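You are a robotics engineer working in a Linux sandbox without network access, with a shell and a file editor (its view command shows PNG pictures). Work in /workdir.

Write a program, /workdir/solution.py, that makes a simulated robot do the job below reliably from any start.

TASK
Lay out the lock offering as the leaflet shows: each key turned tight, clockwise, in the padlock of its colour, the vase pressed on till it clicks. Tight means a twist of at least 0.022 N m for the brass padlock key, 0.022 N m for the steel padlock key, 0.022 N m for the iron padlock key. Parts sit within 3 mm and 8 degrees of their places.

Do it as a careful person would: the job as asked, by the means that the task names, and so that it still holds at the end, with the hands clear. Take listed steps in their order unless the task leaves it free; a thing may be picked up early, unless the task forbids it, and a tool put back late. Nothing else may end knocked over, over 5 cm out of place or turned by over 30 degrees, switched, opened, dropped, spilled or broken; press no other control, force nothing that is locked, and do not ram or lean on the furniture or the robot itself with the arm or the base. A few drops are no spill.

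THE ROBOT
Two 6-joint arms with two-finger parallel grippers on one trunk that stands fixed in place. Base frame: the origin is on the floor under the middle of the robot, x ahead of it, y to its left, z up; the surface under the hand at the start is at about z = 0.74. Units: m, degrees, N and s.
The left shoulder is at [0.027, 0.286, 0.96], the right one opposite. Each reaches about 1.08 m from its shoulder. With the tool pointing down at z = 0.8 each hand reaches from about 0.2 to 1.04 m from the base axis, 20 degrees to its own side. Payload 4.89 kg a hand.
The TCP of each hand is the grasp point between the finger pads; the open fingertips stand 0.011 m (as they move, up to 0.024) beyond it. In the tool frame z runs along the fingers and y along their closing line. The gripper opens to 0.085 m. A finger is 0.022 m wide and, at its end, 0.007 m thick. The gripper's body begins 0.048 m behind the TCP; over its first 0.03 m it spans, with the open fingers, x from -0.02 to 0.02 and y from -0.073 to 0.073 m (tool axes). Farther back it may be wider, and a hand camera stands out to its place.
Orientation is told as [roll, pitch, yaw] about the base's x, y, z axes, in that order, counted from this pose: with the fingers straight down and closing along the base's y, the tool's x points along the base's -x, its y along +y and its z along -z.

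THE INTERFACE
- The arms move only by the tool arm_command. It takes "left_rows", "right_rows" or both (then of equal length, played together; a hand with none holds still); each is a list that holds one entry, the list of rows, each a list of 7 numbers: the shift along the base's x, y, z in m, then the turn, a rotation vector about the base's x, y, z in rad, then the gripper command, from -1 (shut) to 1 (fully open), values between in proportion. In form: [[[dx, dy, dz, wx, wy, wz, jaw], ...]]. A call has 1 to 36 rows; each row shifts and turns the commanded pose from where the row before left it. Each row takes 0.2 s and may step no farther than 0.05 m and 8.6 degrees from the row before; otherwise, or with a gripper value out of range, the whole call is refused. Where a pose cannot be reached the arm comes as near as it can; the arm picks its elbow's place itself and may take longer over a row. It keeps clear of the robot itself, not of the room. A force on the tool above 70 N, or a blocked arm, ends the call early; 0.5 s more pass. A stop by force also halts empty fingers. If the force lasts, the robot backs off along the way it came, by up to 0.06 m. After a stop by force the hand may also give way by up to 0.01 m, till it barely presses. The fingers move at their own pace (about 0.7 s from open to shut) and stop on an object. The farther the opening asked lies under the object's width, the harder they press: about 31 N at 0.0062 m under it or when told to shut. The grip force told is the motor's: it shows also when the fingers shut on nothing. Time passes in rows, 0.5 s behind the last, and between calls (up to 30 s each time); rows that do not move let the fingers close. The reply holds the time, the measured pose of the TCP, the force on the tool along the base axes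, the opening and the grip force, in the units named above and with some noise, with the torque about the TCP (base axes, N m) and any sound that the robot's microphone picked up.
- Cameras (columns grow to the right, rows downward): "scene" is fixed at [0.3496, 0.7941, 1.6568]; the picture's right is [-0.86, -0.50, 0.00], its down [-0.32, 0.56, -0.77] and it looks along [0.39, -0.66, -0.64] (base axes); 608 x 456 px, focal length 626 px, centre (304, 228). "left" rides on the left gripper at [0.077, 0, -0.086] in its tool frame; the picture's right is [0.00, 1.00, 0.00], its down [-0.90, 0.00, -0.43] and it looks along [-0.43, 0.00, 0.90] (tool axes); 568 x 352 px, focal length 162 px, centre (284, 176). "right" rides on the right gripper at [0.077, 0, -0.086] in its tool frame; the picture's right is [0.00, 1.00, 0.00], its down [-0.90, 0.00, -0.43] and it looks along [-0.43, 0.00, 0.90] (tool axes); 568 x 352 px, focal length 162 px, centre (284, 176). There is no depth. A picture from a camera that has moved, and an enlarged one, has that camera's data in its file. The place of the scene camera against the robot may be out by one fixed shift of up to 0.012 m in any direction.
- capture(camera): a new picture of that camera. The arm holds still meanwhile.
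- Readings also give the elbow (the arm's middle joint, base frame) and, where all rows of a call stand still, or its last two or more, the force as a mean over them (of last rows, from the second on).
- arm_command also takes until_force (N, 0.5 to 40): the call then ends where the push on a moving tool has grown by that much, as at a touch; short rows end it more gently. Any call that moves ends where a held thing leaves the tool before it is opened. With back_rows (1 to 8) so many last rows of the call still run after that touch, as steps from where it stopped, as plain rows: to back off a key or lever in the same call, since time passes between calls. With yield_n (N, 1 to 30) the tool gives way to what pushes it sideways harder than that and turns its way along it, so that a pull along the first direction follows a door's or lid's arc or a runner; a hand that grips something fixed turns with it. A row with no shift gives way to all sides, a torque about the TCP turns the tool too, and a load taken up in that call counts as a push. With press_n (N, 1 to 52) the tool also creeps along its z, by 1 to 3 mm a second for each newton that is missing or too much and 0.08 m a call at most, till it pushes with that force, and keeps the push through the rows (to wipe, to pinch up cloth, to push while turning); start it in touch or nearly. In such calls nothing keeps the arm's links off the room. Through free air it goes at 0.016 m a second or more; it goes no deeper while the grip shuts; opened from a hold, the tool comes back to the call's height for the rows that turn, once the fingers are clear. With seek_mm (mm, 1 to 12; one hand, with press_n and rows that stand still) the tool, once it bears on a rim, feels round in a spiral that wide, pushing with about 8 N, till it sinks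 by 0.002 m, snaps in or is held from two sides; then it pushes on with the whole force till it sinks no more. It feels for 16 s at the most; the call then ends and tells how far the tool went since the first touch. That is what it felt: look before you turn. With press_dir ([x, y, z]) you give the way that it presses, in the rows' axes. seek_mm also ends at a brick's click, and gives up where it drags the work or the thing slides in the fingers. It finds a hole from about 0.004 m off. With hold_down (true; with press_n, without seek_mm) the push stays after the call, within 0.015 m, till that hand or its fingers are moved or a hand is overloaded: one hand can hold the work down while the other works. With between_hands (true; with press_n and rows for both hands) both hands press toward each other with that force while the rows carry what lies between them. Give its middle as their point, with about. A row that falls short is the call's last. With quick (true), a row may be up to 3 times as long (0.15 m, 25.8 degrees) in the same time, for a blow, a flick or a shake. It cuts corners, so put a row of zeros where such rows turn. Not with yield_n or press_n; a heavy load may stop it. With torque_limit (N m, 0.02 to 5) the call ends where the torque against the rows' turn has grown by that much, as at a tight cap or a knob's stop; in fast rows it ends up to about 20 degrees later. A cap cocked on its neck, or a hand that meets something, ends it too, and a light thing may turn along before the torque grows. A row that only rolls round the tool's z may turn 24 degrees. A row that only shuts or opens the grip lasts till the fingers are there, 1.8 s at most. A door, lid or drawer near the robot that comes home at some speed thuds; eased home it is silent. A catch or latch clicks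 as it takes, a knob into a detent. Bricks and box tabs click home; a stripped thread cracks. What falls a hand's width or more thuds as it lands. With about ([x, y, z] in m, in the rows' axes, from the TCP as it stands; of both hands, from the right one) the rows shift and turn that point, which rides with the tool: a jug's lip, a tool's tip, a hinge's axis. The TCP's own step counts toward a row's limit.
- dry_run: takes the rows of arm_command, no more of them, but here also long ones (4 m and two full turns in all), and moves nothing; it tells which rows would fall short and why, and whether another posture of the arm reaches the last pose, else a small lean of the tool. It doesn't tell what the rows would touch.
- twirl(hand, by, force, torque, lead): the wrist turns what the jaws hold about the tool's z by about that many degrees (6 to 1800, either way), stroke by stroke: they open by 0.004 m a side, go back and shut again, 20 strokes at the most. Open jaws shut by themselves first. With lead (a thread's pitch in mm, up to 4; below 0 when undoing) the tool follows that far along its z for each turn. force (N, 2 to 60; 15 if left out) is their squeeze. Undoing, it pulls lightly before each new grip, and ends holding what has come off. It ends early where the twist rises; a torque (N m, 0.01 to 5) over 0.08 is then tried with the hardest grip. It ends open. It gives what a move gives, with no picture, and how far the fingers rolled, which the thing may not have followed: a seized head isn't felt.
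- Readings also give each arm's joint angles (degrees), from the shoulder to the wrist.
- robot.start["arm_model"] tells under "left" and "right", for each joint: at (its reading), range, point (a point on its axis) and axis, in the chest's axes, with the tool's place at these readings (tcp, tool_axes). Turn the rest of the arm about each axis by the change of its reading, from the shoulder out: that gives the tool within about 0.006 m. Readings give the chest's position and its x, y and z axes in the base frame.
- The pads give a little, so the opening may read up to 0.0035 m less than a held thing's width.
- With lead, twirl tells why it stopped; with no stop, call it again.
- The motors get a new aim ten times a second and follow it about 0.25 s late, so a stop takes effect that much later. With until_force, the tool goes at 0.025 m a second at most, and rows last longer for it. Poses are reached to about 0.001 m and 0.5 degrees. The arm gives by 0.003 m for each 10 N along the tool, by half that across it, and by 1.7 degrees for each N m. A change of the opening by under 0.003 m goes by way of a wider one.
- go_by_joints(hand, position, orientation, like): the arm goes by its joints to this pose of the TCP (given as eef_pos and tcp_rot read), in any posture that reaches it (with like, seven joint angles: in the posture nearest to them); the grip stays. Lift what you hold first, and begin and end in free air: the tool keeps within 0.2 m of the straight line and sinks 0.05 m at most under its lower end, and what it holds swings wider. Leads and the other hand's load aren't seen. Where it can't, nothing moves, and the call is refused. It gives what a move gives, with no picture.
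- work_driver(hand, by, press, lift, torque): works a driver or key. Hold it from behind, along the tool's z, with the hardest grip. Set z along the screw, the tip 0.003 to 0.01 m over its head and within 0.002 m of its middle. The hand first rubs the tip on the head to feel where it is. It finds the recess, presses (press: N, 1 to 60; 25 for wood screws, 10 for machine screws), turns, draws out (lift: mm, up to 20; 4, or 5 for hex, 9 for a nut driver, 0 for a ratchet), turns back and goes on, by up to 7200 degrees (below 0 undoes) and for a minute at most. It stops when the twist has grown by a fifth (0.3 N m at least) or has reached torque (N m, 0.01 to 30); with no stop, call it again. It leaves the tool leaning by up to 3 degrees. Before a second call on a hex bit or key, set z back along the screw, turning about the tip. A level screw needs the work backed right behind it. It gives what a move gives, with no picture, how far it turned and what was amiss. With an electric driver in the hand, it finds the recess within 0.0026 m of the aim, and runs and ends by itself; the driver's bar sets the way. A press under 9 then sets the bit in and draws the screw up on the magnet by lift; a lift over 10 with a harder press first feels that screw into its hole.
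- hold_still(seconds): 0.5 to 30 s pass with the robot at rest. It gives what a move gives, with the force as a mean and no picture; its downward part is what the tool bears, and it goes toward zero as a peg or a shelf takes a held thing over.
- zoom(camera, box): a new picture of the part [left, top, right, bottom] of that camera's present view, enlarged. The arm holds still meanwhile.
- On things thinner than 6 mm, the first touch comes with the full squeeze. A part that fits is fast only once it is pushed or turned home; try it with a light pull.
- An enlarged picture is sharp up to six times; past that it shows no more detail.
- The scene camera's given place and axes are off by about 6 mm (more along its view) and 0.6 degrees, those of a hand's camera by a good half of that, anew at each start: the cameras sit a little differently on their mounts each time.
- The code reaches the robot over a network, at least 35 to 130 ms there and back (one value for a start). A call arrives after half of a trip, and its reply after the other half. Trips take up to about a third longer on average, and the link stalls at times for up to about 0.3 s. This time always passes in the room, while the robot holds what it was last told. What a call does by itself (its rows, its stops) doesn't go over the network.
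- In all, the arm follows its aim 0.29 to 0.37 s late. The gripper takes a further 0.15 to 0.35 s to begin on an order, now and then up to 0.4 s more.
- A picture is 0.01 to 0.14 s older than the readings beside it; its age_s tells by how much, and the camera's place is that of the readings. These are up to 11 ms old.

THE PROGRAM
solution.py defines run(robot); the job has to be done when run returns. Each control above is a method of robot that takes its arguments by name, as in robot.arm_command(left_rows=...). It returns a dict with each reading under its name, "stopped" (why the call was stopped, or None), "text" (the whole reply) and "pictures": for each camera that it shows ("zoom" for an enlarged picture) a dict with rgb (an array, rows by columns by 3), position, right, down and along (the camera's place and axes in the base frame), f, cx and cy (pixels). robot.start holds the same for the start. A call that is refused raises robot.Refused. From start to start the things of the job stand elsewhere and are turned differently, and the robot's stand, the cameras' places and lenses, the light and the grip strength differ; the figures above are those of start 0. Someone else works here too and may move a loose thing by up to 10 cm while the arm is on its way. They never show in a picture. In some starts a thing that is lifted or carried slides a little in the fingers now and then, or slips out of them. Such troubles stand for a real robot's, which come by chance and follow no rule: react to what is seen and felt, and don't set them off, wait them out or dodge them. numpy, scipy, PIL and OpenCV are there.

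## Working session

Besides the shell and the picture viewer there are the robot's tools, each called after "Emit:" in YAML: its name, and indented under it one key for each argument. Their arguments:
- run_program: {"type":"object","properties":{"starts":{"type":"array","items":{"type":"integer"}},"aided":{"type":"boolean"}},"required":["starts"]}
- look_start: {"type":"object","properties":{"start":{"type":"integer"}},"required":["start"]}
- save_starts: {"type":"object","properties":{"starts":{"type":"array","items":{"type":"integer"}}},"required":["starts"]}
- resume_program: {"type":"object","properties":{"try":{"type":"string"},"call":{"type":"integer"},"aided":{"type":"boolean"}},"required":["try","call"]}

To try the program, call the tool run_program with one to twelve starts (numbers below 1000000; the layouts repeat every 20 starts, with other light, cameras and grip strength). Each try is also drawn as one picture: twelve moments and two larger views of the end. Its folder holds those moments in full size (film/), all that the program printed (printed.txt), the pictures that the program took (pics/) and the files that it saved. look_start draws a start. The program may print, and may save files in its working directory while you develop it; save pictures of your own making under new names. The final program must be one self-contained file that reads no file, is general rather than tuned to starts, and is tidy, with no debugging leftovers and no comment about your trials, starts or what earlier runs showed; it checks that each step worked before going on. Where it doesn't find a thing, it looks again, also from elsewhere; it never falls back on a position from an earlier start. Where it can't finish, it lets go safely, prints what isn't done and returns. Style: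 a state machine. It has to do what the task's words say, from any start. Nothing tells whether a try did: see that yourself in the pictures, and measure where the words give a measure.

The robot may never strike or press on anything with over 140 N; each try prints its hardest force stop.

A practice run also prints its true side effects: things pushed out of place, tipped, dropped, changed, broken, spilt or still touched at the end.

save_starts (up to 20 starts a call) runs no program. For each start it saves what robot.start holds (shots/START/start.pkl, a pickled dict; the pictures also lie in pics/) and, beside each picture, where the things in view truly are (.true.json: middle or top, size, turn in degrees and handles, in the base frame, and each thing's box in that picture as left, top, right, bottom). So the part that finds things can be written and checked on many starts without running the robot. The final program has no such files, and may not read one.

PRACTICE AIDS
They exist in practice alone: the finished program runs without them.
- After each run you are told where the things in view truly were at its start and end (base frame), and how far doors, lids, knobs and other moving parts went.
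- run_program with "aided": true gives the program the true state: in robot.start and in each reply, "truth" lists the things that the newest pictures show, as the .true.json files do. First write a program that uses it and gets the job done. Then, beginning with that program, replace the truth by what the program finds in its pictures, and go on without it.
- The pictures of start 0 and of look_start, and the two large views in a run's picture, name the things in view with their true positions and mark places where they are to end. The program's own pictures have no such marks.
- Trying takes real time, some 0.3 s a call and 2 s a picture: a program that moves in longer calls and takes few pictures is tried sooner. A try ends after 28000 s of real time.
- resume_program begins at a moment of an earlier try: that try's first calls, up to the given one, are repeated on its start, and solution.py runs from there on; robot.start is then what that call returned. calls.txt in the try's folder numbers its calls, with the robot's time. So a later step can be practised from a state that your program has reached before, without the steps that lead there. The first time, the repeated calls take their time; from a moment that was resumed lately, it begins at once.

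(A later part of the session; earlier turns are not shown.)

```bash
cd /workdir && cat src/a_geom.py src/b_shapes.py
```

```text
"""Lay out the lock offering: three padlocks, their keys, three cups, the vase and the rose.

Lengths are in millimetres, angles in degrees, and poses are 4x4 matrices in the base frame.
The hand cameras find things by fitting the outlines of simple solid models to their pictures;
the same models keep the hands clear of them.
"""
import itertools
from collections import Counter
from dataclasses import dataclass, field
from enum import Enum, auto
from functools import lru_cache

import cv2
import numpy as np
from scipy.optimize import linear_sum_assignment
from scipy.spatial.transform import Rotation

# --------------------------------------------------------------------------- geometry

X, Y, Z = np.eye(3)
IDENTITY = np.eye(4)


def shift(x=0.0, y=0.0, z=0.0):
    pose = np.eye(4)
    pose[:3, 3] = x, y, z
    return pose


def turn(axis, degrees=1.0):
    """Rotation about an axis through the origin, by its length times the angle."""
    pose = np.eye(4)
    pose[:3, :3] = cv2.Rodrigues(np.radians(degrees) * np.asarray(axis, float))[0]
    return pose


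def turn_about(point, axis, degrees=1.0):
    return shift(*point) @ turn(axis, degrees) @ shift(*-np.asarray(point))


def carry(pose, points):
    return np.asarray(points) @ pose[:3, :3].T + pose[:3, 3]


def inverse(pose):
    return np.linalg.inv(pose)


def unit(vectors):
    return vectors / (np.linalg.norm(vectors, axis=-1, keepdims=True) + 1e-12)


def wrap(degrees, period=360.0):
    return (degrees + period / 2) % period - period / 2


def angle_between(a, b):
    return np.degrees(np.arccos(np.clip(np.sum(unit(a) * unit(b), axis=-1), -1, 1)))


def yaw_of(pose):
    return np.degrees(np.arctan2(pose[1, 0] - pose[0, 1], pose[0, 0] + pose[1, 1]))


def tilt_of(pose):
    return angle_between(pose[..., :3, 2], Z)


def rotation_between(a, b):
    """Rotation vector, in degrees and base axes, that takes pose a to pose b."""
    return Rotation.from_matrix(b[:3, :3] @ a[:3, :3].T).as_rotvec(degrees=True)


def gap_between(a, b):
    return np.linalg.norm(a[:3, 3] - b[:3, 3])


def ring(radius, height, spacing=2.0, centre=(0.0, 0.0)):
    """Closed polyline round a level circle."""
    phi = np.linspace(0, 2 * np.pi, max(12, int(2 * np.pi * radius / spacing)) + 1)
    return np.c_[centre[0] + radius * np.cos(phi), centre[1] + radius * np.sin(phi),
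                 np.full_like(phi, height)]


def edge_rows(points, tangents, weights):
    """Edge samples as rows of point, tangent and weight."""
    return np.c_[points, unit(tangents), np.broadcast_to(weights, len(points))]


def circle_edges(radius, height, weight, spacing=2.0, centre=(0.0, 0.0)):
    points = ring(radius, height, spacing, centre)[:-1]
    return edge_rows(points, np.cross(Z, points - [*centre, 0]), weight)


def line_edges(start, end, weight, spacing=2.0):
    start, end = np.array(start, float), np.array(end, float)
    count = max(1, round(np.linalg.norm(end - start) / spacing))
    along = (np.arange(count)[:, None] + 0.5) / count
    return edge_rows(start + along * (end - start), np.tile(end - start, (count, 1)), weight)


def carry_edges(pose, edges):
    return np.c_[carry(pose, edges[:, :3]), edges[:, 3:6] @ pose[:3, :3].T, edges[:, 6]]


NO_EDGES = np.zeros((0, 7))


class Solid:
    """A piece of a shape. It tells the distance to it and the edges that an eye sees on it."""

    def __init__(self, frame, low, high):
        self.frame, self.unframe = frame, inverse(frame)
        self.low, self.high = np.array(low, float), np.array(high, float)

    def distance(self, points):
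        return self.local_distance(carry(self.unframe, points))

    def edges(self, eye):
        return carry_edges(self.frame, self.local_edges(carry(self.unframe, eye)))

    def corners(self):
        return carry(self.frame, list(itertools.product(*zip(self.low, self.high))))

    def skin(self):
        """Points whose hull is the solid's."""
        return self.corners()

    def hides(self, points, eye):
        """Which points it hides from the eye."""
        start = carry(self.unframe, points)
        ray = carry(self.unframe, eye) - start + 1e-9
        a, b = (self.low - start) / ray, (self.high - start) / ray
        enter = np.minimum(a, b).max(axis=1).clip(0)
        leave = np.maximum(a, b).min(axis=1).clip(None, 1)
        hidden = leave > enter
        if hidden.any():
            steps = np.linspace(0.01, 0.99, 16)
            along = enter[hidden, None] + (leave - enter)[hidden, None] * steps
            probes = start[hidden, None] + along[..., None] * ray[hidden, None]
            hidden[hidden] = (self.local_distance(probes) < -0.2).any(axis=1)
        return hidden


class Lathe(Solid):
    """A solid of revolution. Its outline runs from the bottom round the outside to the top,
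    in points of radius, height and the weight of the crease that shows there."""
    CELL, BORDER = 0.2, 16.0

    def __init__(self, outline, frame=IDENTITY, limb=1.0, spacing=2.0):
        outline = np.array(outline, float)
        widest, bottom, top = outline[:, 0].max(), outline[:, 1].min(), outline[:, 1].max()
        super().__init__(frame, (-widest, -widest, bottom), (widest, widest, top))
        self.origin = np.array([0.0, bottom - self.BORDER])
        self.extent = np.array([widest, top + self.BORDER - bottom]) + self.BORDER
        self.grid = self.distance_grid(outline[:, :2])
        self.creases = np.vstack([NO_EDGES] + [circle_edges(r, z, weight, spacing)
                                               for r, z, weight in outline if weight])
        self.flanks = np.vstack([NO_EDGES] + [
            line_edges((a[0], 0, a[1]), (b[0], 0, b[1]), limb, spacing)
            for a, b in zip(outline, outline[1:]) if limb and b[1] - a[1] > 1.2])
        bends = [np.zeros((0, 11))]
        for a, b, c in zip(outline, outline[1:], outline[2:]):
            before, after = (b - a)[:2], (c - b)[:2]
            if limb and not b[2] and before[0] * after[1] > before[1] * after[0]:
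                edges = circle_edges(b[0], b[1], limb, spacing)
                bends.append(np.c_[edges, np.tile([*before, *after], (len(edges), 1))])
        self.bends, self.outline = np.vstack(bends), outline

    def skin(self):
        return carry(self.frame, np.vstack([ring(r, z, r / 3) for r, z, _ in self.outline if r]))

    def distance_grid(self, outline):
        r, z = np.meshgrid(*[np.arange(0, e + self.CELL, self.CELL) for e in self.extent],
                           indexing='ij')
        cells = np.stack([r + 1e-6, z + 1e-6], -1) + self.origin
        nearest, inside = np.full(r.shape, np.inf), np.zeros(r.shape, bool)
        for a, b in zip(outline, outline[1:]):
            along = np.clip((cells - a) @ (b - a) / ((b - a) @ (b - a)), 0, 1)
            foot = a + along[..., None] * (b - a)
            nearest = np.minimum(nearest, np.linalg.norm(cells - foot, axis=-1))
            if a[1] != b[1]:
                share = (cells[..., 1] - a[1]) / (b[1] - a[1])
                inside ^= (share >= 0) & (share < 1) & (cells[..., 0] < a[0] + share * (b - a)[0])
        return np.where(inside, -nearest, nearest)

    def local_distance(self, points):
        r, z = np.hypot(points[..., 0], points[..., 1]), points[..., 2] - self.origin[1]
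        near_r, near_z = np.minimum(r, self.extent[0]), np.clip(z, 0, self.extent[1])
        cells = np.rint(near_r / self.CELL).astype(int), np.rint(near_z / self.CELL).astype(int)
        return self.grid[cells] + 0.7 * np.hypot(r - near_r, z - near_z)

    def local_edges(self, eye):
        sight = eye - self.bends[:, :3]
        outward = sight[:, 0] * self.bends[:, 4] - sight[:, 1] * self.bends[:, 3]
        facing = self.bends[:, [8, 10]] * outward[:, None] - self.bends[:, [7, 9]] * sight[:, 2:]
        edges = [self.creases, self.bends[facing.prod(axis=1) < 0, :7]]
        r, _, z, dr, _, dz, weight = self.flanks.T
        cosine = (r + dr / dz * (eye[2] - z)) / (np.hypot(eye[0], eye[1]) + 1e-9)
        for side in (-1, 1):
            phi = np.arctan2(eye[1], eye[0]) + side * np.arccos(np.clip(cosine, -1, 1))
            c, s = np.cos(phi), np.sin(phi)
            edges.append(np.c_[r * c, r * s, z, dr * c, dr * s, dz, weight][np.abs(cosine) < 1])
        return np.vstack(edges)


class Block(Solid):
    """A box; the weights are those of its top, upright and bottom edges."""

    def __init__(self, low, high, weights=(0, 0, 0), frame=IDENTITY, spacing=2.0):
        super().__init__(frame, low, high)
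        edges = [NO_EDGES]
        for a, b in itertools.combinations(itertools.product(*zip(low, high)), 2):
            weight = weights[1 if a[2] != b[2] else 0 if a[2] == high[2] else 2]
            if weight and np.count_nonzero(np.subtract(a, b)) == 1:
                edges.append(line_edges(a, b, weight, spacing))
        self.creases = np.vstack(edges)

    def local_distance(self, points):
        out = np.maximum(self.low - points, points - self.high)
        return np.linalg.norm(out.clip(0), axis=-1) + out.max(axis=-1).clip(None, 0)

    def local_edges(self, eye):
        return self.creases


class Hoop(Solid):
    """A round wire bent to a U: legs along x from start to the bend's centre at the origin."""

    def __init__(self, start, bend, wire, frame, weight):
        out = bend + wire
        super().__init__(frame, (start, -out, -wire), (out, out, wire))
        self.start, self.bend, self.wire = start, bend, wire
        arc = circle_edges(bend, 0, weight)
        self.spine = np.vstack([arc[arc[:, 0] > 0]] + [
            line_edges((start, y, 0), (0, y, 0), weight) for y in (-bend, bend)])

    def skin(self):
        return carry(self.frame, np.vstack([self.spine[::2, :3] + side * self.wire * axis
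                                            for axis in (X, Y, Z) for side in (-1, 1)]))

    def local_distance(self, points):
        x, y, z = np.moveaxis(points, -1, 0)
        across = np.hypot(x.clip(0), y) - self.bend
        return np.sqrt(across ** 2 + z ** 2 + (self.start - x).clip(0) ** 2) - self.wire

    def local_edges(self, eye):
        aside = self.wire * unit(np.cross(self.spine[:, 3:6], eye - self.spine[:, :3]))
        return np.vstack([np.c_[self.spine[:, :3] + side * aside, self.spine[:, 3:]]
                          for side in (-1, 1)])


class Shape:
    """Solids with marks on their surface. The patch shows the shape's colour, it looks the same
    in symmetry turns about z, it may rest at the tilts in rests, and tints picks its colours out."""

    def __init__(self, name, solids, marks=(), patch=None, symmetry=1, rests=(0,), tints=None):
        self.name, self.solids, self.patch = name, solids, patch
        self.symmetry, self.rests, self.tints = symmetry, rests, tints
        self.marks = np.vstack([NO_EDGES, *marks])
        corners = np.vstack([solid.corners() for solid in solids])
        self.low, self.high = corners.min(axis=0), corners.max(axis=0)
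        self.middle = (self.low + self.high) / 2
        self.skin = np.vstack([solid.skin() for solid in solids])

    def distance(self, points):
        return np.min([solid.distance(points) for solid in self.solids], axis=0)

    def hides(self, points, eye):
        return np.any([solid.hides(points, eye) for solid in self.solids], axis=0)

    def edges(self, eye):
        """The edge samples that the eye sees, both in the shape's own frame."""
        edges = np.vstack([self.marks] + [solid.edges(eye) for solid in self.solids])
        return edges[~self.hides(edges[:, :3], eye)]


@dataclass(eq=False)
class Body:
    """A shape at a pose."""
    shape: Shape
    pose: np.ndarray

    @property
    def middle(self):
        return carry(self.pose, self.shape.middle)

    @property
    def skin(self):
        return carry(self.pose, self.shape.skin)

    def distance(self, points):
        return self.shape.distance(carry(inverse(self.pose), points))

    def hides(self, points, eye):
        back = inverse(self.pose)
        return self.shape.hides(carry(back, points), carry(back, eye))

    def edges(self, eye):
        return carry_edges(self.pose, self.shape.edges(carry(inverse(self.pose), eye)))


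# --------------------------------------------------------------------------- the things

TABLE_LEVEL, WALL_BEHIND_BOARD = 740.0, 385.0
BOARD_HALF, BOARD_HEIGHT = np.array([128.0, 268.0]), 9.0
DISH_FLOOR, DISH_FLOOR_RADIUS, DISH_RADIUS = 18.2, 85.5, 112.5
PADLOCK_HEIGHT, KEY_DEPTH, BOW_HEIGHT = 18.0, 12.3, 34.0
BOW_FRAME = shift(z=BOW_HEIGHT) @ turn(X, 90)
VASE_SEAT, ROSE_SEAT, ROSE_HEAD = 22.2, 18.7, 43.0
RACK_SLOTS = [shift(92, -195 + 45 * slot, BOARD_HEIGHT + 3) @ turn(Z, 90) for slot in (-1, 0, 1)]

METALS = ('brass', 'steel', 'iron')
FILLS = ('kumkum', 'turmeric', 'rice')
# The leaflet's plan of the dish: each seat's distance from the middle and its bearing.
SEATS = {'brass': (47, 0), 'steel': (47, 120), 'iron': (47, 240),
         'kumkum': (63, 60), 'turmeric': (63, 300), 'rice': (63, 180)}


def seat_frame(colour):
    distance, bearing = SEATS[colour]
    return turn(Z, bearing) @ shift(distance, 0, DISH_FLOOR)


def patch_of(radii, height, frame=IDENTITY):
    return carry(frame, np.vstack([ring(radius, height)[:-1] for radius in radii]))


def dish_shape():
    bowl = [(0, 0, 0), (70, 0, 0), (70, 14, 0), (88, 14, 0), (DISH_RADIUS, 38.5, 0),
            (DISH_RADIUS, 40, 0), (110.5, 41, 0), (108, 40, 0), (DISH_FLOOR_RADIUS, DISH_FLOOR, 0.5),
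            (0, DISH_FLOOR, 0)]
    boss = [(0, 0, 0), (11.1, 0, 0), (11.1, 3.8, 1), (4, 3.8, 0), (4, 12, 0), (3, 13, 0), (0, 13, 0)]
    peg = [(0, 0, 0), (3.7, 0, 0), (3.7, 11.5, 0), (2.2, 13, 0), (0, 13, 0)]
    solids, marks = [Lathe(bowl, limb=0.5, spacing=5), Lathe(boss, shift(z=DISH_FLOOR))], []
    for colour in SEATS:
        frame = seat_frame(colour)
        disc, inner, outer, top = (14.9, 21.6, 23.4, 4.8) if colour in METALS else (8.9, 14.5, 16.5, 5.8)
        solids.append(Lathe([(inner - 1, 0, 0), (outer, 0, 0), (outer, top, 0.4), (inner, top, 0.4),
                             (inner - 1, 0, 0)], frame, limb=0))
        marks.append(carry_edges(frame, circle_edges(disc, 0, 2.0)))
        if colour in METALS:
            solids.append(Lathe(peg, frame @ shift(26.5), limb=0.5))
    return Shape('dish', solids, marks)


def board_shape():
    felt = Block((*-BOARD_HALF, 0), (*BOARD_HALF, BOARD_HEIGHT), (1, 0, 0), spacing=8)
    rack = Block((78, -261, BOARD_HEIGHT), (106, -129, 25.3), (1, 0.5, 0.5), spacing=3)
    stand = Lathe([(0, 0, 0), (15, 0, 0.6), (15, 19.6, 1), (4, 19.6, 1), (3, 5, 0), (0, 5, 0)],
                  shift(-85, -232, BOARD_HEIGHT))
    return Shape('board', [felt, rack, stand])


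def padlock_shapes():
    """The padlock, its round body alone, and its keyhole alone."""
    top = PADLOCK_HEIGHT
    body = Lathe([(0, 0, 0), (18.7, 0, 0), (20, 1.3, 0), (20, top - 1.2, 1), (18.8, top, 0.4),
                  (0, top, 0)])
    shackle = Hoop(-13.0, 9.9, 2.8, shift(25.1, 0, 9.6), 0.8)
    hole = circle_edges(4.2, top, 1.0, 1.2)
    marks = [hole[np.abs(hole[:, 1]) > 3]]
    for a, b in itertools.product((-1, 1), repeat=2):
        marks.append(line_edges((3.5 * a, 2.6 * b, top), (8.3 * a, 2.6 * b, top), 0.8, 1.2))
        marks.append(line_edges((8.6 * a, 0, top), (8.6 * a, 2.4 * b, top), 0.8, 1.2))
    patch = patch_of((11.5, 16), top)
    return (Shape('padlock', [body, shackle], marks, patch, rests=(0, 20, 90)),
            Shape('padlock', [body], [hole], symmetry=24),
            Shape('keyhole', [Block((-9, -9, 0), (9, 9, top))], marks))


def key_shapes():
    """The key and its bow alone."""
    face = BOW_FRAME
    disc = [(0, -1.9, 0), (12.25, -1.9, 1), (12.25, 1.9, 1), (0, 1.9, 0)]
    bow = Lathe(disc, face)
    shaft = Lathe([(0, 0, 0), (1.8, 0, 0), (2.7, 1, 0), (2.7, 14.6, 0), (4, 15.3, 0), (4, 16.5, 0),
                   (2.7, 17.2, 0), (2.7, 23, 0), (0, 23, 0)], spacing=1.2)
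    bit = Block((-7.2, -1, 1), (7.2, 1, 6), (0.6, 0.6, 0.6), spacing=1.2)
    marks = [carry_edges(face, circle_edges(3.55, side, 1.0, centre=(0, 5.5))) for side in (-1.9, 1.9)]
    rim = patch_of((12.3,), 0, face)
    patch = np.vstack([rim[rim[:, 2] > BOW_HEIGHT], patch_of((7,), 2, face), patch_of((7,), -2, face)])
    return Shape('key', [bow, shaft, bit], marks, patch, symmetry=2, rests=(94,)), Shape('bow', [Lathe(disc)])


def rose_tints(rgb):
    """A picture in which only the pink head, made whole, and the green stem stand out."""
    red, green, blue = np.moveaxis(cv2.GaussianBlur(rgb, (0, 0), 1.0), -1, 0)
    light = red + green + blue + 15
    pink = ((np.minimum(red, blue) - green) / light > 0.035).astype(np.uint8)
    pink = cv2.morphologyEx(pink, cv2.MORPH_OPEN, np.ones((3, 3)))
    outlines, _ = cv2.findContours(cv2.morphologyEx(pink, cv2.MORPH_CLOSE, np.ones((7, 7))),
                                   cv2.RETR_EXTERNAL, cv2.CHAIN_APPROX_SIMPLE)
    head = cv2.GaussianBlur(cv2.drawContours(0 * light, outlines, -1, 1, cv2.FILLED), (0, 0), 1.5)
    stem = np.clip((green - np.maximum(red, blue)) / light / 0.06 + 0.4, 0, 1) * (1 - head)
    return 60 * np.dstack([head, stem, stem])


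DISH, BOARD = dish_shape(), board_shape()
KEY, BOW = key_shapes()
PADLOCK, PADLOCK_BODY, KEYHOLE = padlock_shapes()
ROUND_PIECES = {KEY: BOW, PADLOCK: PADLOCK_BODY}
CUP = Shape('cup', [Lathe([(0, 0, 0), (11.9, 0, 0), (13, 1.1, 0), (13, 19.5, 0), (15.05, 24, 1),
                           (13.5, 24, 1), (7.5, 26.2, 0), (0, 27, 0)])],
            patch=patch_of((3, 6.5, 10), 26.8), symmetry=24, rests=(0, 85, 180))
VASE = Shape('vase', [Lathe([(0, 0, 0), (11, 0, 0.6), (11, 9.7, 1), (8, 12.6, 0.3), (10.1, 18, 0),
                             (10.8, 23, 0), (9.1, 29, 0), (7.1, 33.5, 0), (7.1, 37, 0), (9.55, 41, 1.5),
                             (5.7, 41, 1), (3.15, 38.3, 1), (3.15, 19, 0), (0, 19, 0)])],
             patch=patch_of((7.6,), 41), symmetry=24, rests=(0, 91, 180))
ROSE = Shape('rose', [Lathe([(0, 0, 0), (1.5, 0, 0), (2.5, 1.2, 0), (2.5, 24, 0), (5, 29, 0), (0, 29, 0)],
                            limb=2.0, spacing=1.2),
                      Lathe([(0, 28, 0), (5, 29.5, 0), (13.4, 32, 0), (16.7, 40, 0), (18.8, 46.4, 0),
                             (14, 52, 0), (0, 53, 0)], limb=0.5)],
             symmetry=24, rests=(0, 65, 90, 135, 180), tints=rose_tints)
LEAFLET = Shape('leaflet', [Block((0, -210, 0), (3, 210, 308), (1, 1, 1), turn(Y, 31), spacing=8),
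                            Block((5, -210, 0), (193, 210, 3)), Block((150, -210, 0), (193, 210, 240))])
WALL = Shape('wall', [Block((0, -2000, 0), (500, 2000, 2000))])
```

```bash
cd /workdir && cat src/c_arm.py src/d_view.py
```

```text
# --------------------------------------------------------------------------- the arms

SIDES = {'left': 1, 'right': -1}
DOWN = np.diag([-1.0, 1.0, -1.0, 1.0])
FULL_OPENING = 85.0
SHOULDER = np.array([60.0, 420.0, 960.0])
WRIST_ASIDE, WRIST_LINK, TOOL_LENGTH = 134.0, 100.0, 242.0
STRETCH_LIMIT, ROLL_LIMIT = 811.0, 173.0
CAMERA_MOUNT = shift(77, 0, -86) @ turn(Y, -25.49) @ turn(Z, 90)


def tool_turn(yaw, lean=0.0):
    """The tool pointing down, leaning away from its camera's side, then turned about z."""
    return turn(Z, yaw) @ turn(Y, -lean) @ DOWN


def posture(side, poses):
    """For tool poses: the arm's stretch, its last joint's roll, its heading and its wrist joints."""
    sign = SIDES[side]
    shoulder = SHOULDER * [1, sign, 1]
    along, behind = poses[..., :3, 2], -poses[..., :3, 0]
    wrist = poses[..., :3, 3] - TOOL_LENGTH * along - shoulder
    radius = np.hypot(wrist[..., 0], wrist[..., 1]).clip(WRIST_ASIDE + 1)
    heading = np.arctan2(wrist[..., 1], wrist[..., 0]) + np.arcsin(sign * WRIST_ASIDE / radius)
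    ahead = np.stack([np.cos(heading), np.sin(heading), 0 * heading], -1)
    link = unit(np.cross(along, np.cross(Z, ahead)))
    inner = wrist - WRIST_LINK * link
    stretch = np.hypot(np.sum(inner * ahead, -1), inner[..., 2])
    roll = np.arctan2(-np.sum(np.cross(link, behind) * along, -1), np.sum(link * behind, -1))
    joints = np.stack([wrist, inner, inner + sign * WRIST_ASIDE * np.cross(Z, ahead)], -2)
    return stretch, np.degrees(roll), np.degrees(heading), joints + shoulder


def reserve(side, poses):
    """What is left of the arm's stretch, in millimetres, or of its roll, in degrees."""
    stretch, roll, _, _ = posture(side, poses)
    return np.min([STRETCH_LIMIT - stretch, stretch - 200, ROLL_LIMIT - np.abs(roll)], axis=0)


def fingertip(opening):
    """How far the fingertips stand beyond the TCP."""
    return 24.3 - 57 + np.sqrt(57 ** 2 - (opening / 2 - 5) ** 2)


@lru_cache(maxsize=None)
def hand_shape(opening):
    """The parts of the gripper that its own camera may look at."""
    half, tip = opening / 2, fingertip(opening)
    boxes = [(11.5, half, half + 7.5, tip - 38, tip + 0.5), (9, half + 7, half + 14, tip - 45, tip - 6),
             (19, half - 2, half + 34, tip - 60, tip - 36), (21, 0, 75, -100, -50)]
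    return Shape('hand', [Block((-x, min(s * a, s * b), back), (x, max(s * a, s * b), front))
                          for x, a, b, back, front in boxes for s in (-1, 1)])


@lru_cache(maxsize=None)
def hand_balls(opening):
    """The gripper as balls (x, y, z, radius) in the tool frame, with room to spare far back."""
    half, tip = opening / 2, fingertip(opening)
    balls = []
    for s in (-1, 1):
        for x in (-11, -5.5, 0, 5.5, 11):
            balls += [(x, s * (half + y), tip, 0) for y in (0, 3.5, 7)]
        for x, back in itertools.product((-7.5, 0, 7.5), (4, 10, 16, 22, 28, 34)):
            balls.append((x, s * (half + 3.5), tip - back, 3.7))
        for x, back in itertools.product((-4, 4), (11, 18, 25, 32, 39)):
            balls.append((x, s * (half + 9.5), tip - back, 4.5))
        for x, y in itertools.product((-10, 0, 10), (7, 15, 24)):
            balls.append((x, s * (half + y), tip - 49, 10))
        for x, y in itertools.product((-10, 10), (0, 10, 20, 30)):
            balls.append((x, s * max(0, half + 22 - 1.6 * y), -68, 16))
        balls += [(0, s * 52, -85, 24), (-42, s * 14, -96, 19), (-42, s * 14, -112, 19)]
    balls += [(0, 0, z, 44) for z in (-105, -135, -165)]
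    balls += [(85, 0, -100, 27), (62, 0, -118, 16), (0, 0, -200, 55)]
    return np.array(balls, float)


def split_turn(pose):
    """A tool orientation as the tilt that follows a yaw."""
    axis = np.cross(-Z, pose[:3, 2])
    tilt = unit(axis) * angle_between(-Z, pose[:3, 2])
    return tilt, yaw_of(turn(-tilt) @ pose @ DOWN)


def straight_way(side, start, end, step, twist=8.0):
    """Poses on the straight way, turning the way round that the last joint allows."""
    (tilt0, yaw0), (tilt1, yaw1) = split_turn(start), split_turn(end)
    _, roll, heading, _ = posture(side, np.array([start, end]))
    swing = roll[1] + heading[1] - roll[0] - heading[0]
    swing += wrap(yaw1 - yaw0 - swing)
    count = max(1, int(np.ceil(max(gap_between(start, end) / step,
                                   np.hypot(swing, np.linalg.norm(tilt1 - tilt0)) / twist))))
    return [shift(*start[:3, 3] + s * (end - start)[:3, 3]) @ turn(tilt0 + s * (tilt1 - tilt0))
            @ turn(Z, yaw0 + s * swing) @ DOWN for s in np.arange(1, count + 1) / count]


def camera_pose(picture):
    pose = shift(*1000 * np.asarray(picture['position'], float))
    axes = np.array([picture['right'], picture['down'], picture['along']], float).T
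    pose[:3, :3] = Rotation.from_matrix(axes).as_matrix()
    return pose


class Arm:
    """One arm with its gripper and its camera."""

    def __init__(self, robot, side):
        self.robot, self.side = robot, side
        self.sounds = []
        self.read(robot.start)
        self.opening = FULL_OPENING
        self.mount_error = IDENTITY
        picture = robot.start['pictures'][side]
        self.focal, self.size = picture['f'], np.array(picture['rgb'].shape[1::-1])
        self.picture_offset = (camera_pose(picture) - self.pose @ CAMERA_MOUNT)[:3, 3]

    def read(self, reply):
        self.pose = shift(*1000 * np.array(reply[self.side + '_eef_pos']))
        self.pose[:3, :3] = Rotation.from_euler(
            'xyz', reply[self.side + '_tcp_rot'], degrees=True).as_matrix() @ DOWN[:3, :3]
        self.width = 1000 * reply[self.side + '_grip_width']
        self.force, self.torque = (np.array(reply[self.side + name]) for name in ('_contact_force', '_torque'))
        if reply.get('heard'):
            self.sounds.append(str(reply['heard']))

    def follow(self, poses, rest=2, **options):
        """Run through the poses; returns why the arm stopped early, or None."""
        jaw = float(np.clip(2 * self.opening / FULL_OPENING - 1, -1, 1))
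        rows = [[*(b - a)[:3, 3] / 1000, *np.radians(rotation_between(a, b)), jaw]
                for a, b in zip([self.pose, *poses], poses)] + [[0] * 6 + [jaw]] * rest
        for first in range(0, len(rows), 36):
            batch = [np.array(rows[first:first + 36], float).tolist()]
            reply = self.robot.arm_command(**{self.side + '_rows': batch}, **options)
            self.read(reply)
            if reply['stopped']:
                return reply['stopped']
        return None

    def grip(self, opening):
        self.opening = opening
        self.follow([], rest=1)

    def twist(self, axle, readings=6):
        """The mean torque on the resting tool about the upright through a point, in newton metres."""
        total = 0.0
        for _ in range(readings):
            self.follow([], rest=1)
            total += self.torque[2] + np.cross(self.pose[:3, 3] - axle, self.force)[2] / 1000
        return total / readings

    def look(self, point, span):
        """An enlarged view of the field, span high, round a point."""
        seen = carry(inverse(self.pose @ CAMERA_MOUNT @ self.mount_error), point)
        middle = self.size / 2 + self.focal * seen[:2] / seen[2]
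        half = self.focal * span * np.linalg.norm(seen) / seen[2] ** 2 / 2
        half = np.clip(half / self.size[1], 1 / 12, 1 / 2) * self.size
        middle = np.clip(middle, half, self.size - half)
        box = [int(round(edge)) for edge in np.r_[middle - half, middle + half]]
        return self.view_of(self.robot.zoom(camera=self.side, box=box)['pictures']['zoom'])

    def capture(self):
        return self.view_of(self.robot.capture(camera=self.side)['pictures'][self.side])

    def view_of(self, picture):
        return View(picture, shift(*-self.picture_offset) @ camera_pose(picture), self)


# --------------------------------------------------------------------------- pictures

def sample(image, pixels):
    """Bilinear samples of an image at pixel places of shape (rows, columns, 2)."""
    return cv2.remap(image, pixels.astype(np.float32), None, cv2.INTER_LINEAR,
                     borderMode=cv2.BORDER_REPLICATE)


def edge_field(rgb, blur=0.8):
    """Per pixel: the three entries of the colour gradient's tensor, and the brightness."""
    smooth = cv2.GaussianBlur(rgb, (0, 0), blur)
    du, dv = (cv2.Scharr(smooth, -1, *order, scale=1 / 32) for order in ((1, 0), (0, 1)))
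    light = np.sqrt((cv2.GaussianBlur(rgb, (0, 0), 2.0) ** 2).sum(axis=-1)) + 30
    return np.dstack([(du * du).sum(axis=-1), (du * dv).sum(axis=-1), (dv * dv).sum(axis=-1), light])


def slope_across(field, nu, nv):
    """The colour gradient along a normal; it fades for edges that run another way."""
    uu, uv, vv = field[..., 0], field[..., 1], field[..., 2]
    across = nu * nu * uu + 2 * nu * nv * uv + nv * nv * vv
    return np.sqrt((across - 4 * (uu + vv - across)).clip(0))


def edge_strength(slope, light):
    contrast = slope / light
    return contrast ** 2 / (contrast ** 2 + 0.018 ** 2)


class View:
    """A picture from a hand camera, with what may stand in the way in it."""

    def __init__(self, picture, nominal, arm):
        self.rgb = np.asarray(picture['rgb'], np.float32)
        self.size = np.array(self.rgb.shape[1::-1])
        self.focal, self.centre = picture['f'], np.array([picture['cx'], picture['cy']]) - 0.5
        self.nominal, self.arm = nominal, arm
        self.tool = nominal @ inverse(CAMERA_MOUNT)
        self.screens = [Body(hand_shape(round(arm.width)), self.tool)]
        self.pictures, self.fields = {None: self.rgb}, {}

    def picture(self, tints=None):
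        if tints not in self.pictures:
            self.pictures[tints] = tints(self.rgb)
        return self.pictures[tints]

    def field(self, tints=None):
        if tints not in self.fields:
            self.fields[tints] = edge_field(self.picture(tints))
        return self.fields[tints]

    @property
    def pose(self):
        return self.nominal @ self.arm.mount_error

    @property
    def eye(self):
        return self.pose[:3, 3]

    def project(self, points):
        pose = self.pose
        seen = (points - pose[:3, 3]) @ pose[:3, :3]
        return self.centre + self.focal * seen[..., :2] / seen[..., 2:].clip(1e-3)

    def pixel_size(self, point):
        return (point - self.eye) @ self.pose[:3, 2] / self.focal

    def on_level(self, pixels, height):
        """Where the rays through the pixels meet a level plane."""
        rays = np.insert((pixels - self.centre) / self.focal, 2, 1, axis=-1) @ self.pose[:3, :3].T
        return self.eye + rays * (height - self.eye[2]) / rays[..., 2:].clip(None, -1e-3)

    def shows(self, points, others=(), border=2):
        pixels = self.project(points)
        shown = np.all((pixels > border) & (pixels < self.size - 1 - border), axis=-1)
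        for body in (*self.screens, *others):
            if shown.any():
                shown[shown] = ~body.hides(points[shown], self.eye)
        return shown

    def outline(self, body, others=()):
        """A body's edge samples in sight, with their pixels, their normals in the picture, the
        directions in space that these stand for, and the pixels to a millimetre along them."""
        edges = body.edges(self.eye)
        edges = edges[self.shows(edges[:, :3], others)]
        points, tangents = edges[:, :3], edges[:, 3:6]
        pixels = self.project(points)
        normals = unit(self.project(points + 0.1 * tangents) - pixels)[:, ::-1] * [-1, 1]
        aside = np.cross(tangents, unit(points - self.eye))
        weights = edges[:, 6] * np.linalg.norm(aside, axis=1)
        aside = unit(aside)
        scale = np.sum((self.project(points + 0.1 * aside) - pixels) * normals, axis=1) / 0.1
        return points, weights, pixels, normals, aside * np.sign(scale)[:, None], np.abs(scale)

    def edges_near(self, pixels, normals, reach, tints):
        """Offsets and strengths of the picture's edges along each normal."""
        steps = np.arange(-reach - 1, reach + 2)
        field = sample(self.field(tints), pixels[:, None] + steps[:, None] * normals[:, None])
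        slope = slope_across(field, normals[:, :1], normals[:, 1:])
        before, here, after = slope[:, :-2], slope[:, 1:-1], slope[:, 2:]
        peak = (here > before) & (here >= after)
        bend = np.where(peak, 2 * here - before - after, np.inf)
        return (steps[1:-1] + 0.5 * (after - before) / bend,
                peak * edge_strength(here, field[:, 1:-1, 3]))

    def colours(self, points):
        return sample(self.rgb, self.project(points)[None])[0]

    def overhead(self, centre, reach, cell, tints=None):
        """The picture as it lies on the level plane through centre: x to the right, y downward."""
        count = int(reach / cell)
        steps = np.arange(-count, count + 1) * cell
        points = centre + np.dstack([*np.meshgrid(steps, steps), np.zeros((len(steps),) * 2)])
        blur = max(0.3, 0.45 * cell / self.pixel_size(centre))
        return sample(cv2.GaussianBlur(self.picture(tints), (0, 0), blur), self.project(points)), points

    def cover(self, solids, grow):
        """Mask of the pixels that posed solids cover, grown by so many pixels."""
        mask = np.zeros(self.rgb.shape[:2], np.uint8)
        frame = np.float32([(0, 0), (1, 0), (1, 1), (0, 1)] * self.size)
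        for pose, solid in solids:
            points = carry(pose, solid.skin())
            depth = (points - self.eye) @ self.pose[:3, 2] - 20
            front, back = depth > 0, depth <= 0
            share = depth[front, None] / (depth[front, None] - depth[back])
            cuts = points[front, None] + share[..., None] * (points[back] - points[front, None])
            pixels = self.project(np.vstack([points[front], cuts.reshape(-1, 3)]))
            if len(pixels) > 2:
                area, shown = cv2.intersectConvexConvex(cv2.convexHull(np.float32(pixels)), frame)
                if area > 0:
                    cv2.fillConvexPoly(mask, np.rint(shown).astype(np.int32), 1)
        return cv2.dilate(mask, np.ones((2 * grow + 1,) * 2)) > 0


# --------------------------------------------------------------------------- fitting shapes

FREE = (30, 30, 10, 25, 25, 45)     # how far a fit may go: along x, y, z and about x, y, z
RESTING = (10, 10, 4, 10, 10, 20)
LEVEL = (30, 30, 0.3, 0.3, 0.3, 45)
STANDING = (30, 30, 0.01, 0.01, 0.01, 45)
MOUNT_SPREAD = (2.5, 2.5, 6, 0.3, 0.3, 0.3)
COARSE, ROUGH, FINE = (2.5, 1.6, 1.0, 0.5, 0.3, 0.2), (1.8, 1.0, 0.5, 0.3), (1.2, 0.6, 0.3, 0.2)


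def nudged(pose, step, about):
    return shift(*step[:3]) @ turn_about(about, step[3:]) @ pose


def matches(body, view, others, tolerance):
    """Edge samples of a body with the picture's edges that may belong to them, in millimetres."""
    points, weights, pixels, normals, aside, scale = view.outline(body, others)
    if len(points) < 8:
        return None
    width = max(tolerance * (2.5 if body.shape.tints else 1), 0.7 / np.median(scale))
    offsets, strengths = view.edges_near(pixels, normals, int(2.5 * width * np.median(scale)) + 1,
                                         body.shape.tints)
    return points, weights, aside, offsets / scale[:, None], strengths, width


def effects(points, aside, about, axes):
    """How far small shifts and turns in the given axes move edge samples sideways."""
    return np.c_[aside @ axes, np.radians(np.cross(points - about, aside)) @ axes]


def fit(body, views, spread=FREE, others=(), tolerances=FINE, axes=np.eye(3), calibrate=False):
    """Move a body till its edges lie on those of the pictures.
    With calibrate, the camera's place on the hand is found along with it."""
    stiffness = 1 / np.square(np.r_[spread, MOUNT_SPREAD if calibrate else ()])
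    body, gone = Body(body.shape, body.pose), np.zeros(len(stiffness))
    for tolerance in tolerances:
        middle, terms = body.middle, []
        for view in views:
            match = matches(body, view, others, tolerance)
            if match:
                points, weights, aside, *edges = match
                effect = effects(points, aside, middle, axes)
                if calibrate:
                    effect = np.c_[effect, -effects(points, aside, view.eye, view.pose[:3, :3])]
                terms.append((effect, weights, *edges))
        step = np.zeros(len(stiffness))
        for _ in range(8):
            normal, pull = np.diag(stiffness), -stiffness * gone
            for effect, weights, offsets, strengths, width in terms:
                misses = (offsets - (effect @ step)[:, None]) / width
                belief = strengths * np.exp(-0.5 * misses ** 2)
                belief *= (weights / (belief.sum(axis=1) + 0.3) / (2 * width) ** 2)[:, None]
                normal += effect.T @ (effect * belief.sum(axis=1, keepdims=True))
                pull += effect.T @ (belief * offsets).sum(axis=1)
            step = np.linalg.solve(normal, pull)
        gone += step
        body.pose = nudged(body.pose, np.r_[axes @ step[:3], axes @ step[3:6]], middle)
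        if calibrate:
            arm = views[0].arm
            arm.mount_error = arm.mount_error @ nudged(IDENTITY, step[6:], np.zeros(3))
    return body


def evidence(body, views, others=(), tolerance=0.35):
    """How much of a body's edges the pictures bear out, and how much of them is in sight."""
    found = total = 0.0
    for view in views:
        match = matches(body, view, others, tolerance)
        if match:
            _, weights, _, offsets, strengths, width = match
            found += weights @ (strengths * np.exp(-0.5 * (offsets / width) ** 2)).max(axis=1)
            total += weights.sum()
    return found, total


def support(body, views, others=(), tolerance=0.35):
    """The share of a body's edges in sight that the pictures bear out."""
    found, total = evidence(body, views, others, tolerance)
    return found / max(total, 20.0)


def merit(body, views, others=(), tolerance=0.35):
    """A measure to compare poses by: edges that are borne out count for it, the others against it."""
    found, total = evidence(body, views, others, tolerance)
    return found - 0.4 * total


def best_fit(bodies, views, spread=FREE, others=(), **options):
    """The best of the fits from several first guesses, and its support."""
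    fits = [fit(body, views, spread, others, **options) for body in bodies]
    best = max(fits, key=lambda body: merit(body, views, others))
    return best, support(best, views, others)


WAYS = 12       # the directions of edges that a scan tells apart


def level_cells(view, points, tangents, centre, cell):
    """Where a view sees edge samples on the level through centre: their cells and directions."""
    here, ahead = (view.on_level(view.project(points + s * tangents), centre[2])[:, :2] for s in (0, 0.1))
    way = np.arctan2(*(ahead - here).T[::-1]) / np.pi + 0.5
    return np.rint((here - centre[:2]) / cell).astype(int), np.rint(way * WAYS).astype(int) % WAYS


def edge_maps(view, centre, count, cell, tints, others):
    """For each direction, the cells round centre in which the view has an edge of no known body."""
    picture, points = view.overhead(centre, (count + 0.5) * cell, cell, tints)
    field, pixels = edge_field(picture, 0.6), view.project(points)
    screens = [*view.screens, *(body for body in others if body.shape is LEAFLET)]
    covered = view.cover([(body.pose, solid) for body in screens for solid in body.shape.solids[:8]], 3)
    shown = np.all((pixels > 1) & (pixels < view.size - 2), axis=-1) & (sample(np.uint8(covered), pixels) == 0)
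    known = np.zeros((WAYS, *shown.shape), np.uint8)
    for body in () if tints else others:
        edges = body.edges(view.eye)
        for along in range(-2, 3):
            cells, way = level_cells(view, edges[:, :3] + along * cell * edges[:, 3:6], edges[:, 3:6], centre, cell)
            near = np.abs(cells).max(axis=1, initial=0) <= count
            known[way[near], count + cells[near, 1], count + cells[near, 0]] = 1
    known |= np.roll(known, 1, axis=0) | np.roll(known, -1, axis=0)
    block, maps = np.ones((3, 3)), []
    for way, angle in enumerate(np.arange(WAYS) * np.pi / WAYS):
        strength = edge_strength(slope_across(field, np.cos(angle), np.sin(angle)), 1.5 * field[..., 3])
        maps.append(cv2.dilate(strength * shown * (1 - 0.8 * cv2.dilate(known[way], block)), block))
    return np.float32(maps - 0.7 * np.mean(maps, axis=0))


def scan(views, bodies, reach, cell, others=(), rises=(0,)):
    """Slide bodies that share their middle up to reach over each of some levels round it;
    gives each at the place where its edges agree best with the views, with a score."""
    shape, centre, span = bodies[0].shape, bodies[0].middle, int(reach / cell)
    room = int(np.linalg.norm(shape.high - shape.low) / cell * 0.75)
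    volumes = np.zeros((len(bodies), len(rises), 2 * span + 1, 2 * span + 1), np.float32)
    for view in views:
        windows = np.lib.stride_tricks.sliding_window_view(
            edge_maps(view, centre, room + span, cell, shape.tints, others), (2 * span + 1,) * 2, axis=(1, 2))
        parallax, _ = level_cells(view, centre + np.outer(rises, Z), X, centre, cell)
        for body, volume in zip(bodies, volumes):
            edges = body.edges(view.eye)
            edges = edges[::len(edges) // 90 + 1]
            cells, way = level_cells(view, edges[:, :3], edges[:, 3:6], centre, cell)
            columns, rows = (room + cells.clip(-room, room)).T
            scores = np.tensordot(np.float32(edges[:, 6] / edges[:, 6].sum()), windows[way, rows, columns], 1)
            scores = cv2.GaussianBlur(scores, (3, 3), 0)
            volume += [np.roll(scores, -step[::-1], axis=(0, 1)) for step in parallax]
    found = []
    for body, volume in zip(bodies, volumes):
        level, row, column = np.unravel_index(np.argmax(volume), volume.shape)
        moved = shift((column - span) * cell, (row - span) * cell, rises[level]) @ body.pose
        found.append((volume.max() / len(views), Body(shape, moved)))
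    return found
```

```bash
cd /workdir && cat src/e_world.py
```

```text
# --------------------------------------------------------------------------- the scene

SEEN, SURE = 0.52, 0.72     # shares of a shape's edges that the pictures must bear out


@dataclass(eq=False)
class Part(Body):
    """A loose part: the shades seen on it and the colour they stand for, the body that it has
    been seated on, how far it has been turned there, whether it is fast, and the tool poses
    from which the fingers did not get it."""
    shades: list = field(default_factory=list)
    failed_grasps: list = field(default_factory=list)
    colour: str = ''
    base: Body = None
    turned: float = 0.0
    fast: bool = False

    @property
    def name(self):
        return f'{self.colour} {self.shape.name}'.strip()

    def note_colour(self, views, others):
        if self.shape.patch is None or (self.shape is CUP and tilt_of(self.pose) > 40):
            return
        points = carry(self.pose, self.shape.patch)
        for view in views:
            shown = points[view.shows(points, [self, *others])]
            if len(shown) >= 6:
                self.shades.append(np.median(view.colours(shown), axis=0))


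class World:
    """What the robot knows of the table."""

    def __init__(self):
        self.table = TABLE_LEVEL
        self.board = self.dish = self.leaflet = self.wall = None
        self.parts = []

    def bodies(self, *but):
        fixed = [body for body in (self.board, self.dish, self.leaflet, self.wall) if body]
        return [body for body in fixed + self.parts if body not in but]

    def all_of(self, shape):
        return [part for part in self.parts if part.shape is shape]

    def find(self, shape, colour=''):
        return next((part for part in self.all_of(shape) if part.colour == colour), None)

    def riders(self, body):
        """The parts seated on a body, and those seated on them."""
        seated = [part for part in self.parts if body and part.base is body]
        return seated + [rider for part in seated for rider in self.riders(part)]

    def move(self, body, pose):
        for rider in self.riders(body):
            rider.pose = pose @ inverse(body.pose) @ rider.pose
        body.pose = pose

    def remove(self, part):
        gone = [part, *self.riders(part)]
        self.parts = [other for other in self.parts if other not in gone]

    def name_colours(self, shape, colours):
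        """Share out the colours that no seated part has, by the shades seen."""
        parts = [part for part in self.all_of(shape) if not part.base]
        free = [c for c in colours if not any(p.base and p.colour == c for p in self.all_of(shape))]
        costs = [[np.median([colour_cost(colour, shade) for shade in part.shades] or [0])
                  for colour in free] for part in parts]
        for row, column in zip(*linear_sum_assignment(np.reshape(costs, (len(parts), len(free))))):
            parts[row].colour = free[column]

    def board_inset(self, point):
        """How far inside the board's edge a point lies."""
        return np.min(BOARD_HALF - np.abs(carry(inverse(self.board.pose), point)[..., :2]), axis=-1)

    def dish_distance(self, point):
        return np.linalg.norm((point - self.dish.pose[:3, 3])[..., :2], axis=-1)

    def ground(self, points, dish_radius=DISH_RADIUS - 4):
        """The height of the dish, the rack, the board or the table under points."""
        radius = self.dish_distance(points)
        in_dish = self.dish.pose[2, 3] + DISH_FLOOR + (radius - DISH_FLOOR_RADIUS).clip(0)
        rack, on_board = BOARD.solids[1], carry(inverse(self.board.pose), points)[..., :2]
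        over_rack = np.all((on_board > rack.low[:2]) & (on_board < rack.high[:2]), axis=-1)
        level = np.where(over_rack, rack.high[2], BOARD_HEIGHT * (self.board_inset(points) > 0))
        return np.where(radius < dish_radius, in_dish, self.table + level)

    def gap_under(self, body):
        """How far a body hangs over the ground; one beside the dish may reach in under its rim."""
        skin, beside = body.skin, self.dish_distance(body.middle) > DISH_RADIUS - 12
        return np.min(skin[:, 2] - self.ground(skin, 0 if beside else DISH_RADIUS - 4))

    def on_table(self, point):
        return np.all(np.abs(carry(inverse(self.board.pose), point)[..., :2]) < (365, 560), axis=-1)


def blue_patch(view, level):
    """Points round the largest patch of blue felt in a view."""
    red, green, blue = np.moveaxis(cv2.GaussianBlur(view.rgb, (0, 0), 1.0), -1, 0)
    mask = ((blue > 1.25 * red + 6) & (blue > 1.08 * green)).astype(np.uint8)
    outlines, _ = cv2.findContours(cv2.morphologyEx(mask, cv2.MORPH_OPEN, np.ones((3, 3))),
                                   cv2.RETR_EXTERNAL, cv2.CHAIN_APPROX_NONE)
    patches = [view.on_level(outline[:, 0], level)[:, :2].astype(np.float32) for outline in outlines]
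    patches = [patch for patch in patches if np.ptp(patch, axis=0).max() < 700 and patch[:, 0].min() > 250]
    return max(patches, key=cv2.contourArea, default=np.zeros((0, 2), np.float32))


def find_board(views, table):
    points = np.vstack([blue_patch(view, table + BOARD_HEIGHT) for view in views])
    if len(points) < 50:
        return None
    middle, sides, angle = cv2.minAreaRect(points)
    angle += 90 * (sides[0] > sides[1])
    guesses = [Body(BOARD, shift(*middle, table) @ turn(Z, angle + flip)) for flip in (0, 180)]
    board, score = best_fit(guesses, views, LEVEL, tolerances=(10, 6, 3, 2, 1))
    return board if score > 0.33 else None


def find_leaflet(views, board):
    """The place where paper lies within the leaflet's lower edges and the table beyond them."""
    across, up = np.linspace(-195, 195, 9), np.linspace(10, 70, 3)
    sheet = LEAFLET.solids[0].frame
    inner = carry(sheet, [(0, y, 7) for y in across] + [(0, s * 202, z) for s in (-1, 1) for z in up])
    outer = np.array([(-9, y, 0) for y in across] + [(0, s * 222, 0) for s in (-1, 1) for _ in up], float)
    poses = np.array([shift(x, y) @ board.pose @ turn(Z, angle - 180 * round(yaw_of(board.pose) / 180))
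                      for x in range(100, 300, 7) for y in range(-200, 201, 10)
                      for angle in range(-9, 10, 3)])
    scores = np.zeros(len(poses))
    for view in views:
        paper = (view.rgb.min(axis=-1) / (view.rgb.max(axis=-1) + 15)).astype(np.float32)
        paper[view.cover([(view.tool, solid) for solid in view.screens[0].shape.solids], 2)] = np.nan
        paper[[0, -1]], paper[:, [0, -1]] = np.nan, np.nan
        a, b = (sample(paper, view.project(np.einsum('nij,mj->nmi', poses[:, :3, :3], points)
                                           + poses[:, None, :3, 3])) for points in (inner, outer))
        scores += np.nansum(a - b, axis=1)
    return fit(Body(LEAFLET, poses[np.argmax(scores)]), views, LEVEL, tolerances=(6, 3, 2))


def dish_turn(dish, view, others=()):
    """Of the dish's three like turns, the one in which its discs have their colours."""
    def agreement(pose):
        points = np.array([(pose @ seat_frame(colour))[:3, 3] for colour in SEATS])
        shown = view.shows(points, others)
        return -sum(colour_cost(colour, shade)
                    for colour, shade, seen in zip(SEATS, view.colours(points), shown) if seen)
    return Body(DISH, max((dish.pose @ turn(Z, third) for third in (0, 120, 240)), key=agreement))


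def find_dish(view, near, reach):
    rough = Body(DISH, shift(*near))
    for step, reach, cell in ((15, reach, 3.0), (4, 15, 1.5)):
        turned = [Body(DISH, rough.pose @ turn(Z, angle)) for angle in range(0, 120, step)]
        _, rough = max(scan([view], turned, reach, cell), key=lambda entry: entry[0])
    dish, score = best_fit([rough], [view], (30, 30, 5, 0.1, 0.1, 30), tolerances=COARSE)
    return dish_turn(dish, view), score


def colour_cost(colour, shade):
    """How badly a seen colour goes with a name."""
    red, green, blue = np.asarray(shade, float) + 4
    if colour in FILLS:
        return abs(green / red - {'kumkum': 0.28, 'turmeric': 0.58, 'rice': 0.79}[colour]) / 0.14
    yellow = (green - blue) / (green + blue)
    if colour == 'brass':
        return max(0.0, 0.42 - yellow) / 0.12
    light = np.log(green / 100)
    return max(0.0, yellow - 0.12) / 0.12 + max(0.0, 0.4 + (light if colour == 'iron' else -light)) / 0.3


@lru_cache(maxsize=None)
def resting_turns(shape, tilt, count):
    """A shape resting on a level at a tilt, in so many headings, its middle over the origin."""
    pose = turn(X, tilt)
    pose = shift(*-carry(pose, shape.middle)[:2], -carry(pose, shape.skin)[:, 2].min()) @ pose
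    return [turn(Z, heading) @ pose for heading in np.arange(count) * 360 / count]


def settled(world, body, views, others):
    """The body standing upright on its level, if the views agree with that as well.
    Otherwise it is set on the ground if it is all but there, and a round one is turned about its
    axis till its x is level."""
    middle, ground = body.middle, world.ground(body.middle)
    if tilt_of(body.pose) < 14 and abs(body.pose[2, 3] - ground) < 3:
        upright = turn(Z, yaw_of(body.pose))
        upright = shift(*(middle - carry(upright, body.shape.middle))[:2], ground) @ upright
        upright = fit(Body(body.shape, upright), views, STANDING, others)
        if support(upright, views, others, 0.6) > support(body, views, others, 0.6) - 0.15:
            return upright
    if abs(world.gap_under(body)) < 2.5:
        body = Body(body.shape, shift(z=-world.gap_under(body)) @ body.pose)
    if body.shape.symmetry > 2:
        spin = np.degrees(np.arctan2(-body.pose[2, 0], body.pose[2, 1]))
        return Body(body.shape, body.pose @ turn(Z, spin))
    return body


def leanings(most):
    """Turns that point z in all directions up to a tilt, about 15 degrees apart."""
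    return [turn(Z, heading) @ turn(X, tilt) for tilt in range(0, most + 1, 15)
            for heading in np.linspace(0, 360, max(1, round(24 * np.sin(np.radians(tilt)))), endpoint=False)]


def completed(shape, piece, views, others):
    """The whole padlock or key, from its round body or bow: which way the rest of it points,
    and which face of a padlock has the keyhole."""
    if shape is piece.shape:
        return piece
    flip = turn_about(piece.shape.middle, X, 180)
    facing = (views[0].eye + views[-1].eye - 2 * piece.middle) @ piece.pose[:3, 2] > 0
    frame = inverse(BOW_FRAME) if shape is KEY else IDENTITY if facing else flip
    guesses = [Body(shape, piece.pose @ turn(Z, angle) @ frame) for angle in range(0, 360, 10)]
    guesses.sort(key=lambda guess: -merit(guess, views, others, 0.9))
    body, _ = best_fit(guesses[:3], views, RESTING, others, tolerances=ROUGH)
    if shape is PADLOCK and support(Body(KEYHOLE, body.pose), views, others, 0.5) < 0.35:
        return fit(Body(PADLOCK, body.pose @ flip), views, RESTING, others)
    return body


def plausible(world, body, views, others):
    """Whether the body rests on something, lies in nothing, and is pink only if a rose."""
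    points = np.vstack([body.skin, body.middle])
    gap = min(points[:, 2].min() - world.table, *(other.distance(points).min() for other in others))
    if not -3.5 < gap < 6 or world.gap_under(body) < -12:
        return False
    solid = max(body.shape.solids, key=lambda solid: np.prod(solid.high - solid.low))
    pink = np.hstack([view.picture(rose_tints)[view.cover([(body.pose, solid)], 0), 0] > 30 for view in views])
    return len(pink) > 0 and (pink.mean() > 0.5) == (body.shape is ROSE)


def likely_poses(world, views, point, shape, reach, others):
    """The few unlike poses near a point in which a round shape agrees best with the views."""
    grounds = world.ground(point + ring(reach, 0, 20))
    found = []
    for level in np.arange(grounds.min() + 9, grounds.max() + 38, 16):
        bodies = [Body(shape, shift(*point[:2], level) @ leaning @ shift(*-shape.middle))
                  for leaning in leanings(90 if shape in ROUND_PIECES.values() else 180)]
        found += scan(views, bodies, reach, 1.25, others, (-6, -2, 2, 6))
    unlike = []
    for _, body in sorted(found, key=lambda entry: -entry[0]):
        if len(unlike) < 10 and all(np.linalg.norm(body.middle - other.middle) > 6 or angle_between(
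                body.pose[:3, 2], other.pose[:3, 2]) > 20 for other in unlike):
            unlike.append(body)
    return unlike


def recognise(world, views, point, shapes, reach=25, but=()):
    """The body, among the shapes, that best explains the views near a point, and its support."""
    others = world.bodies(*but)
    found = [(None, 0.0)]
    for shape in shapes:
        guesses = likely_poses(world, views, point, ROUND_PIECES.get(shape, shape), reach, others)
        fits = [fit(guess, views, RESTING, others, ROUGH) for guess in guesses]
        fits.sort(key=lambda body: -merit(body, views, others))
        bodies = [completed(shape, body, views, others) for body in fits[:3]]
        found += [(body, support(body, views, others)) for body in bodies if plausible(world, body, views, others)]
        if max(score for _, score in found) > SURE:
            break
    body, score = max(found, key=lambda entry: entry[1])
    return (settled(world, body, views, others), score) if body else (None, score)


def tiles_round(world, centre):
    """Points that cover the table round a centre: first those in the dish, then from near to far."""
    steps = 70.0 * np.arange(-5, 6)
    points = np.array([(centre[0] + x, centre[1] + y, 0) for x in steps for y in steps])
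    points[:, 2] = world.ground(points) + 12
    points = points[world.on_table(points) & (world.leaflet.distance(points) > 15) & (points[:, 0] < 960)]
    order = np.linalg.norm((points - centre)[:, :2], axis=1) - 130 * (world.dish_distance(points) < DISH_RADIUS + 15)
    return list(points[np.argsort(order)])


def spots(world, view, threshold=0.1):
    """Points on the table where the view shows round edges that no known thing explains."""
    felt = BOARD.solids[0]
    size = view.pixel_size(view.on_level(view.size / 2, world.table))
    known = [(body.pose, solid) for body in [*view.screens, *world.bodies()]
             for solid in body.shape.solids if solid is not felt]
    board = [(world.board.pose, felt)]
    hidden = view.cover(known, int(3 / size) + 2)
    hidden |= view.cover(board, 3) & cv2.dilate(1 - view.cover(board, 0).astype(np.uint8),
                                                np.ones((3, 3)), iterations=int(6 / size) + 2).astype(bool)
    field = view.field()
    tensor = field[..., :3] / field[..., 3:] ** 2
    energy = tensor[..., :1] + tensor[..., 2:]
    tensor = tensor / (energy + 0.035 ** 2 * size) * ~hidden[..., None]
    uu, uv, vv = np.moveaxis(cv2.GaussianBlur(tensor, (0, 0), 13 / size), -1, 0)
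    roundness = (uu + vv) / 2 - np.hypot((uu - vv) / 2, uv)
    window = np.ones((2 * int(18 / size) + 1,) * 2)
    rows, columns = np.nonzero((roundness >= cv2.dilate(roundness, window)) & (roundness > threshold))
    points = view.on_level(np.c_[columns, rows], world.table + 20)
    return [(score, point) for score, point in zip(roundness[rows, columns], points) if world.on_table(point)]
```

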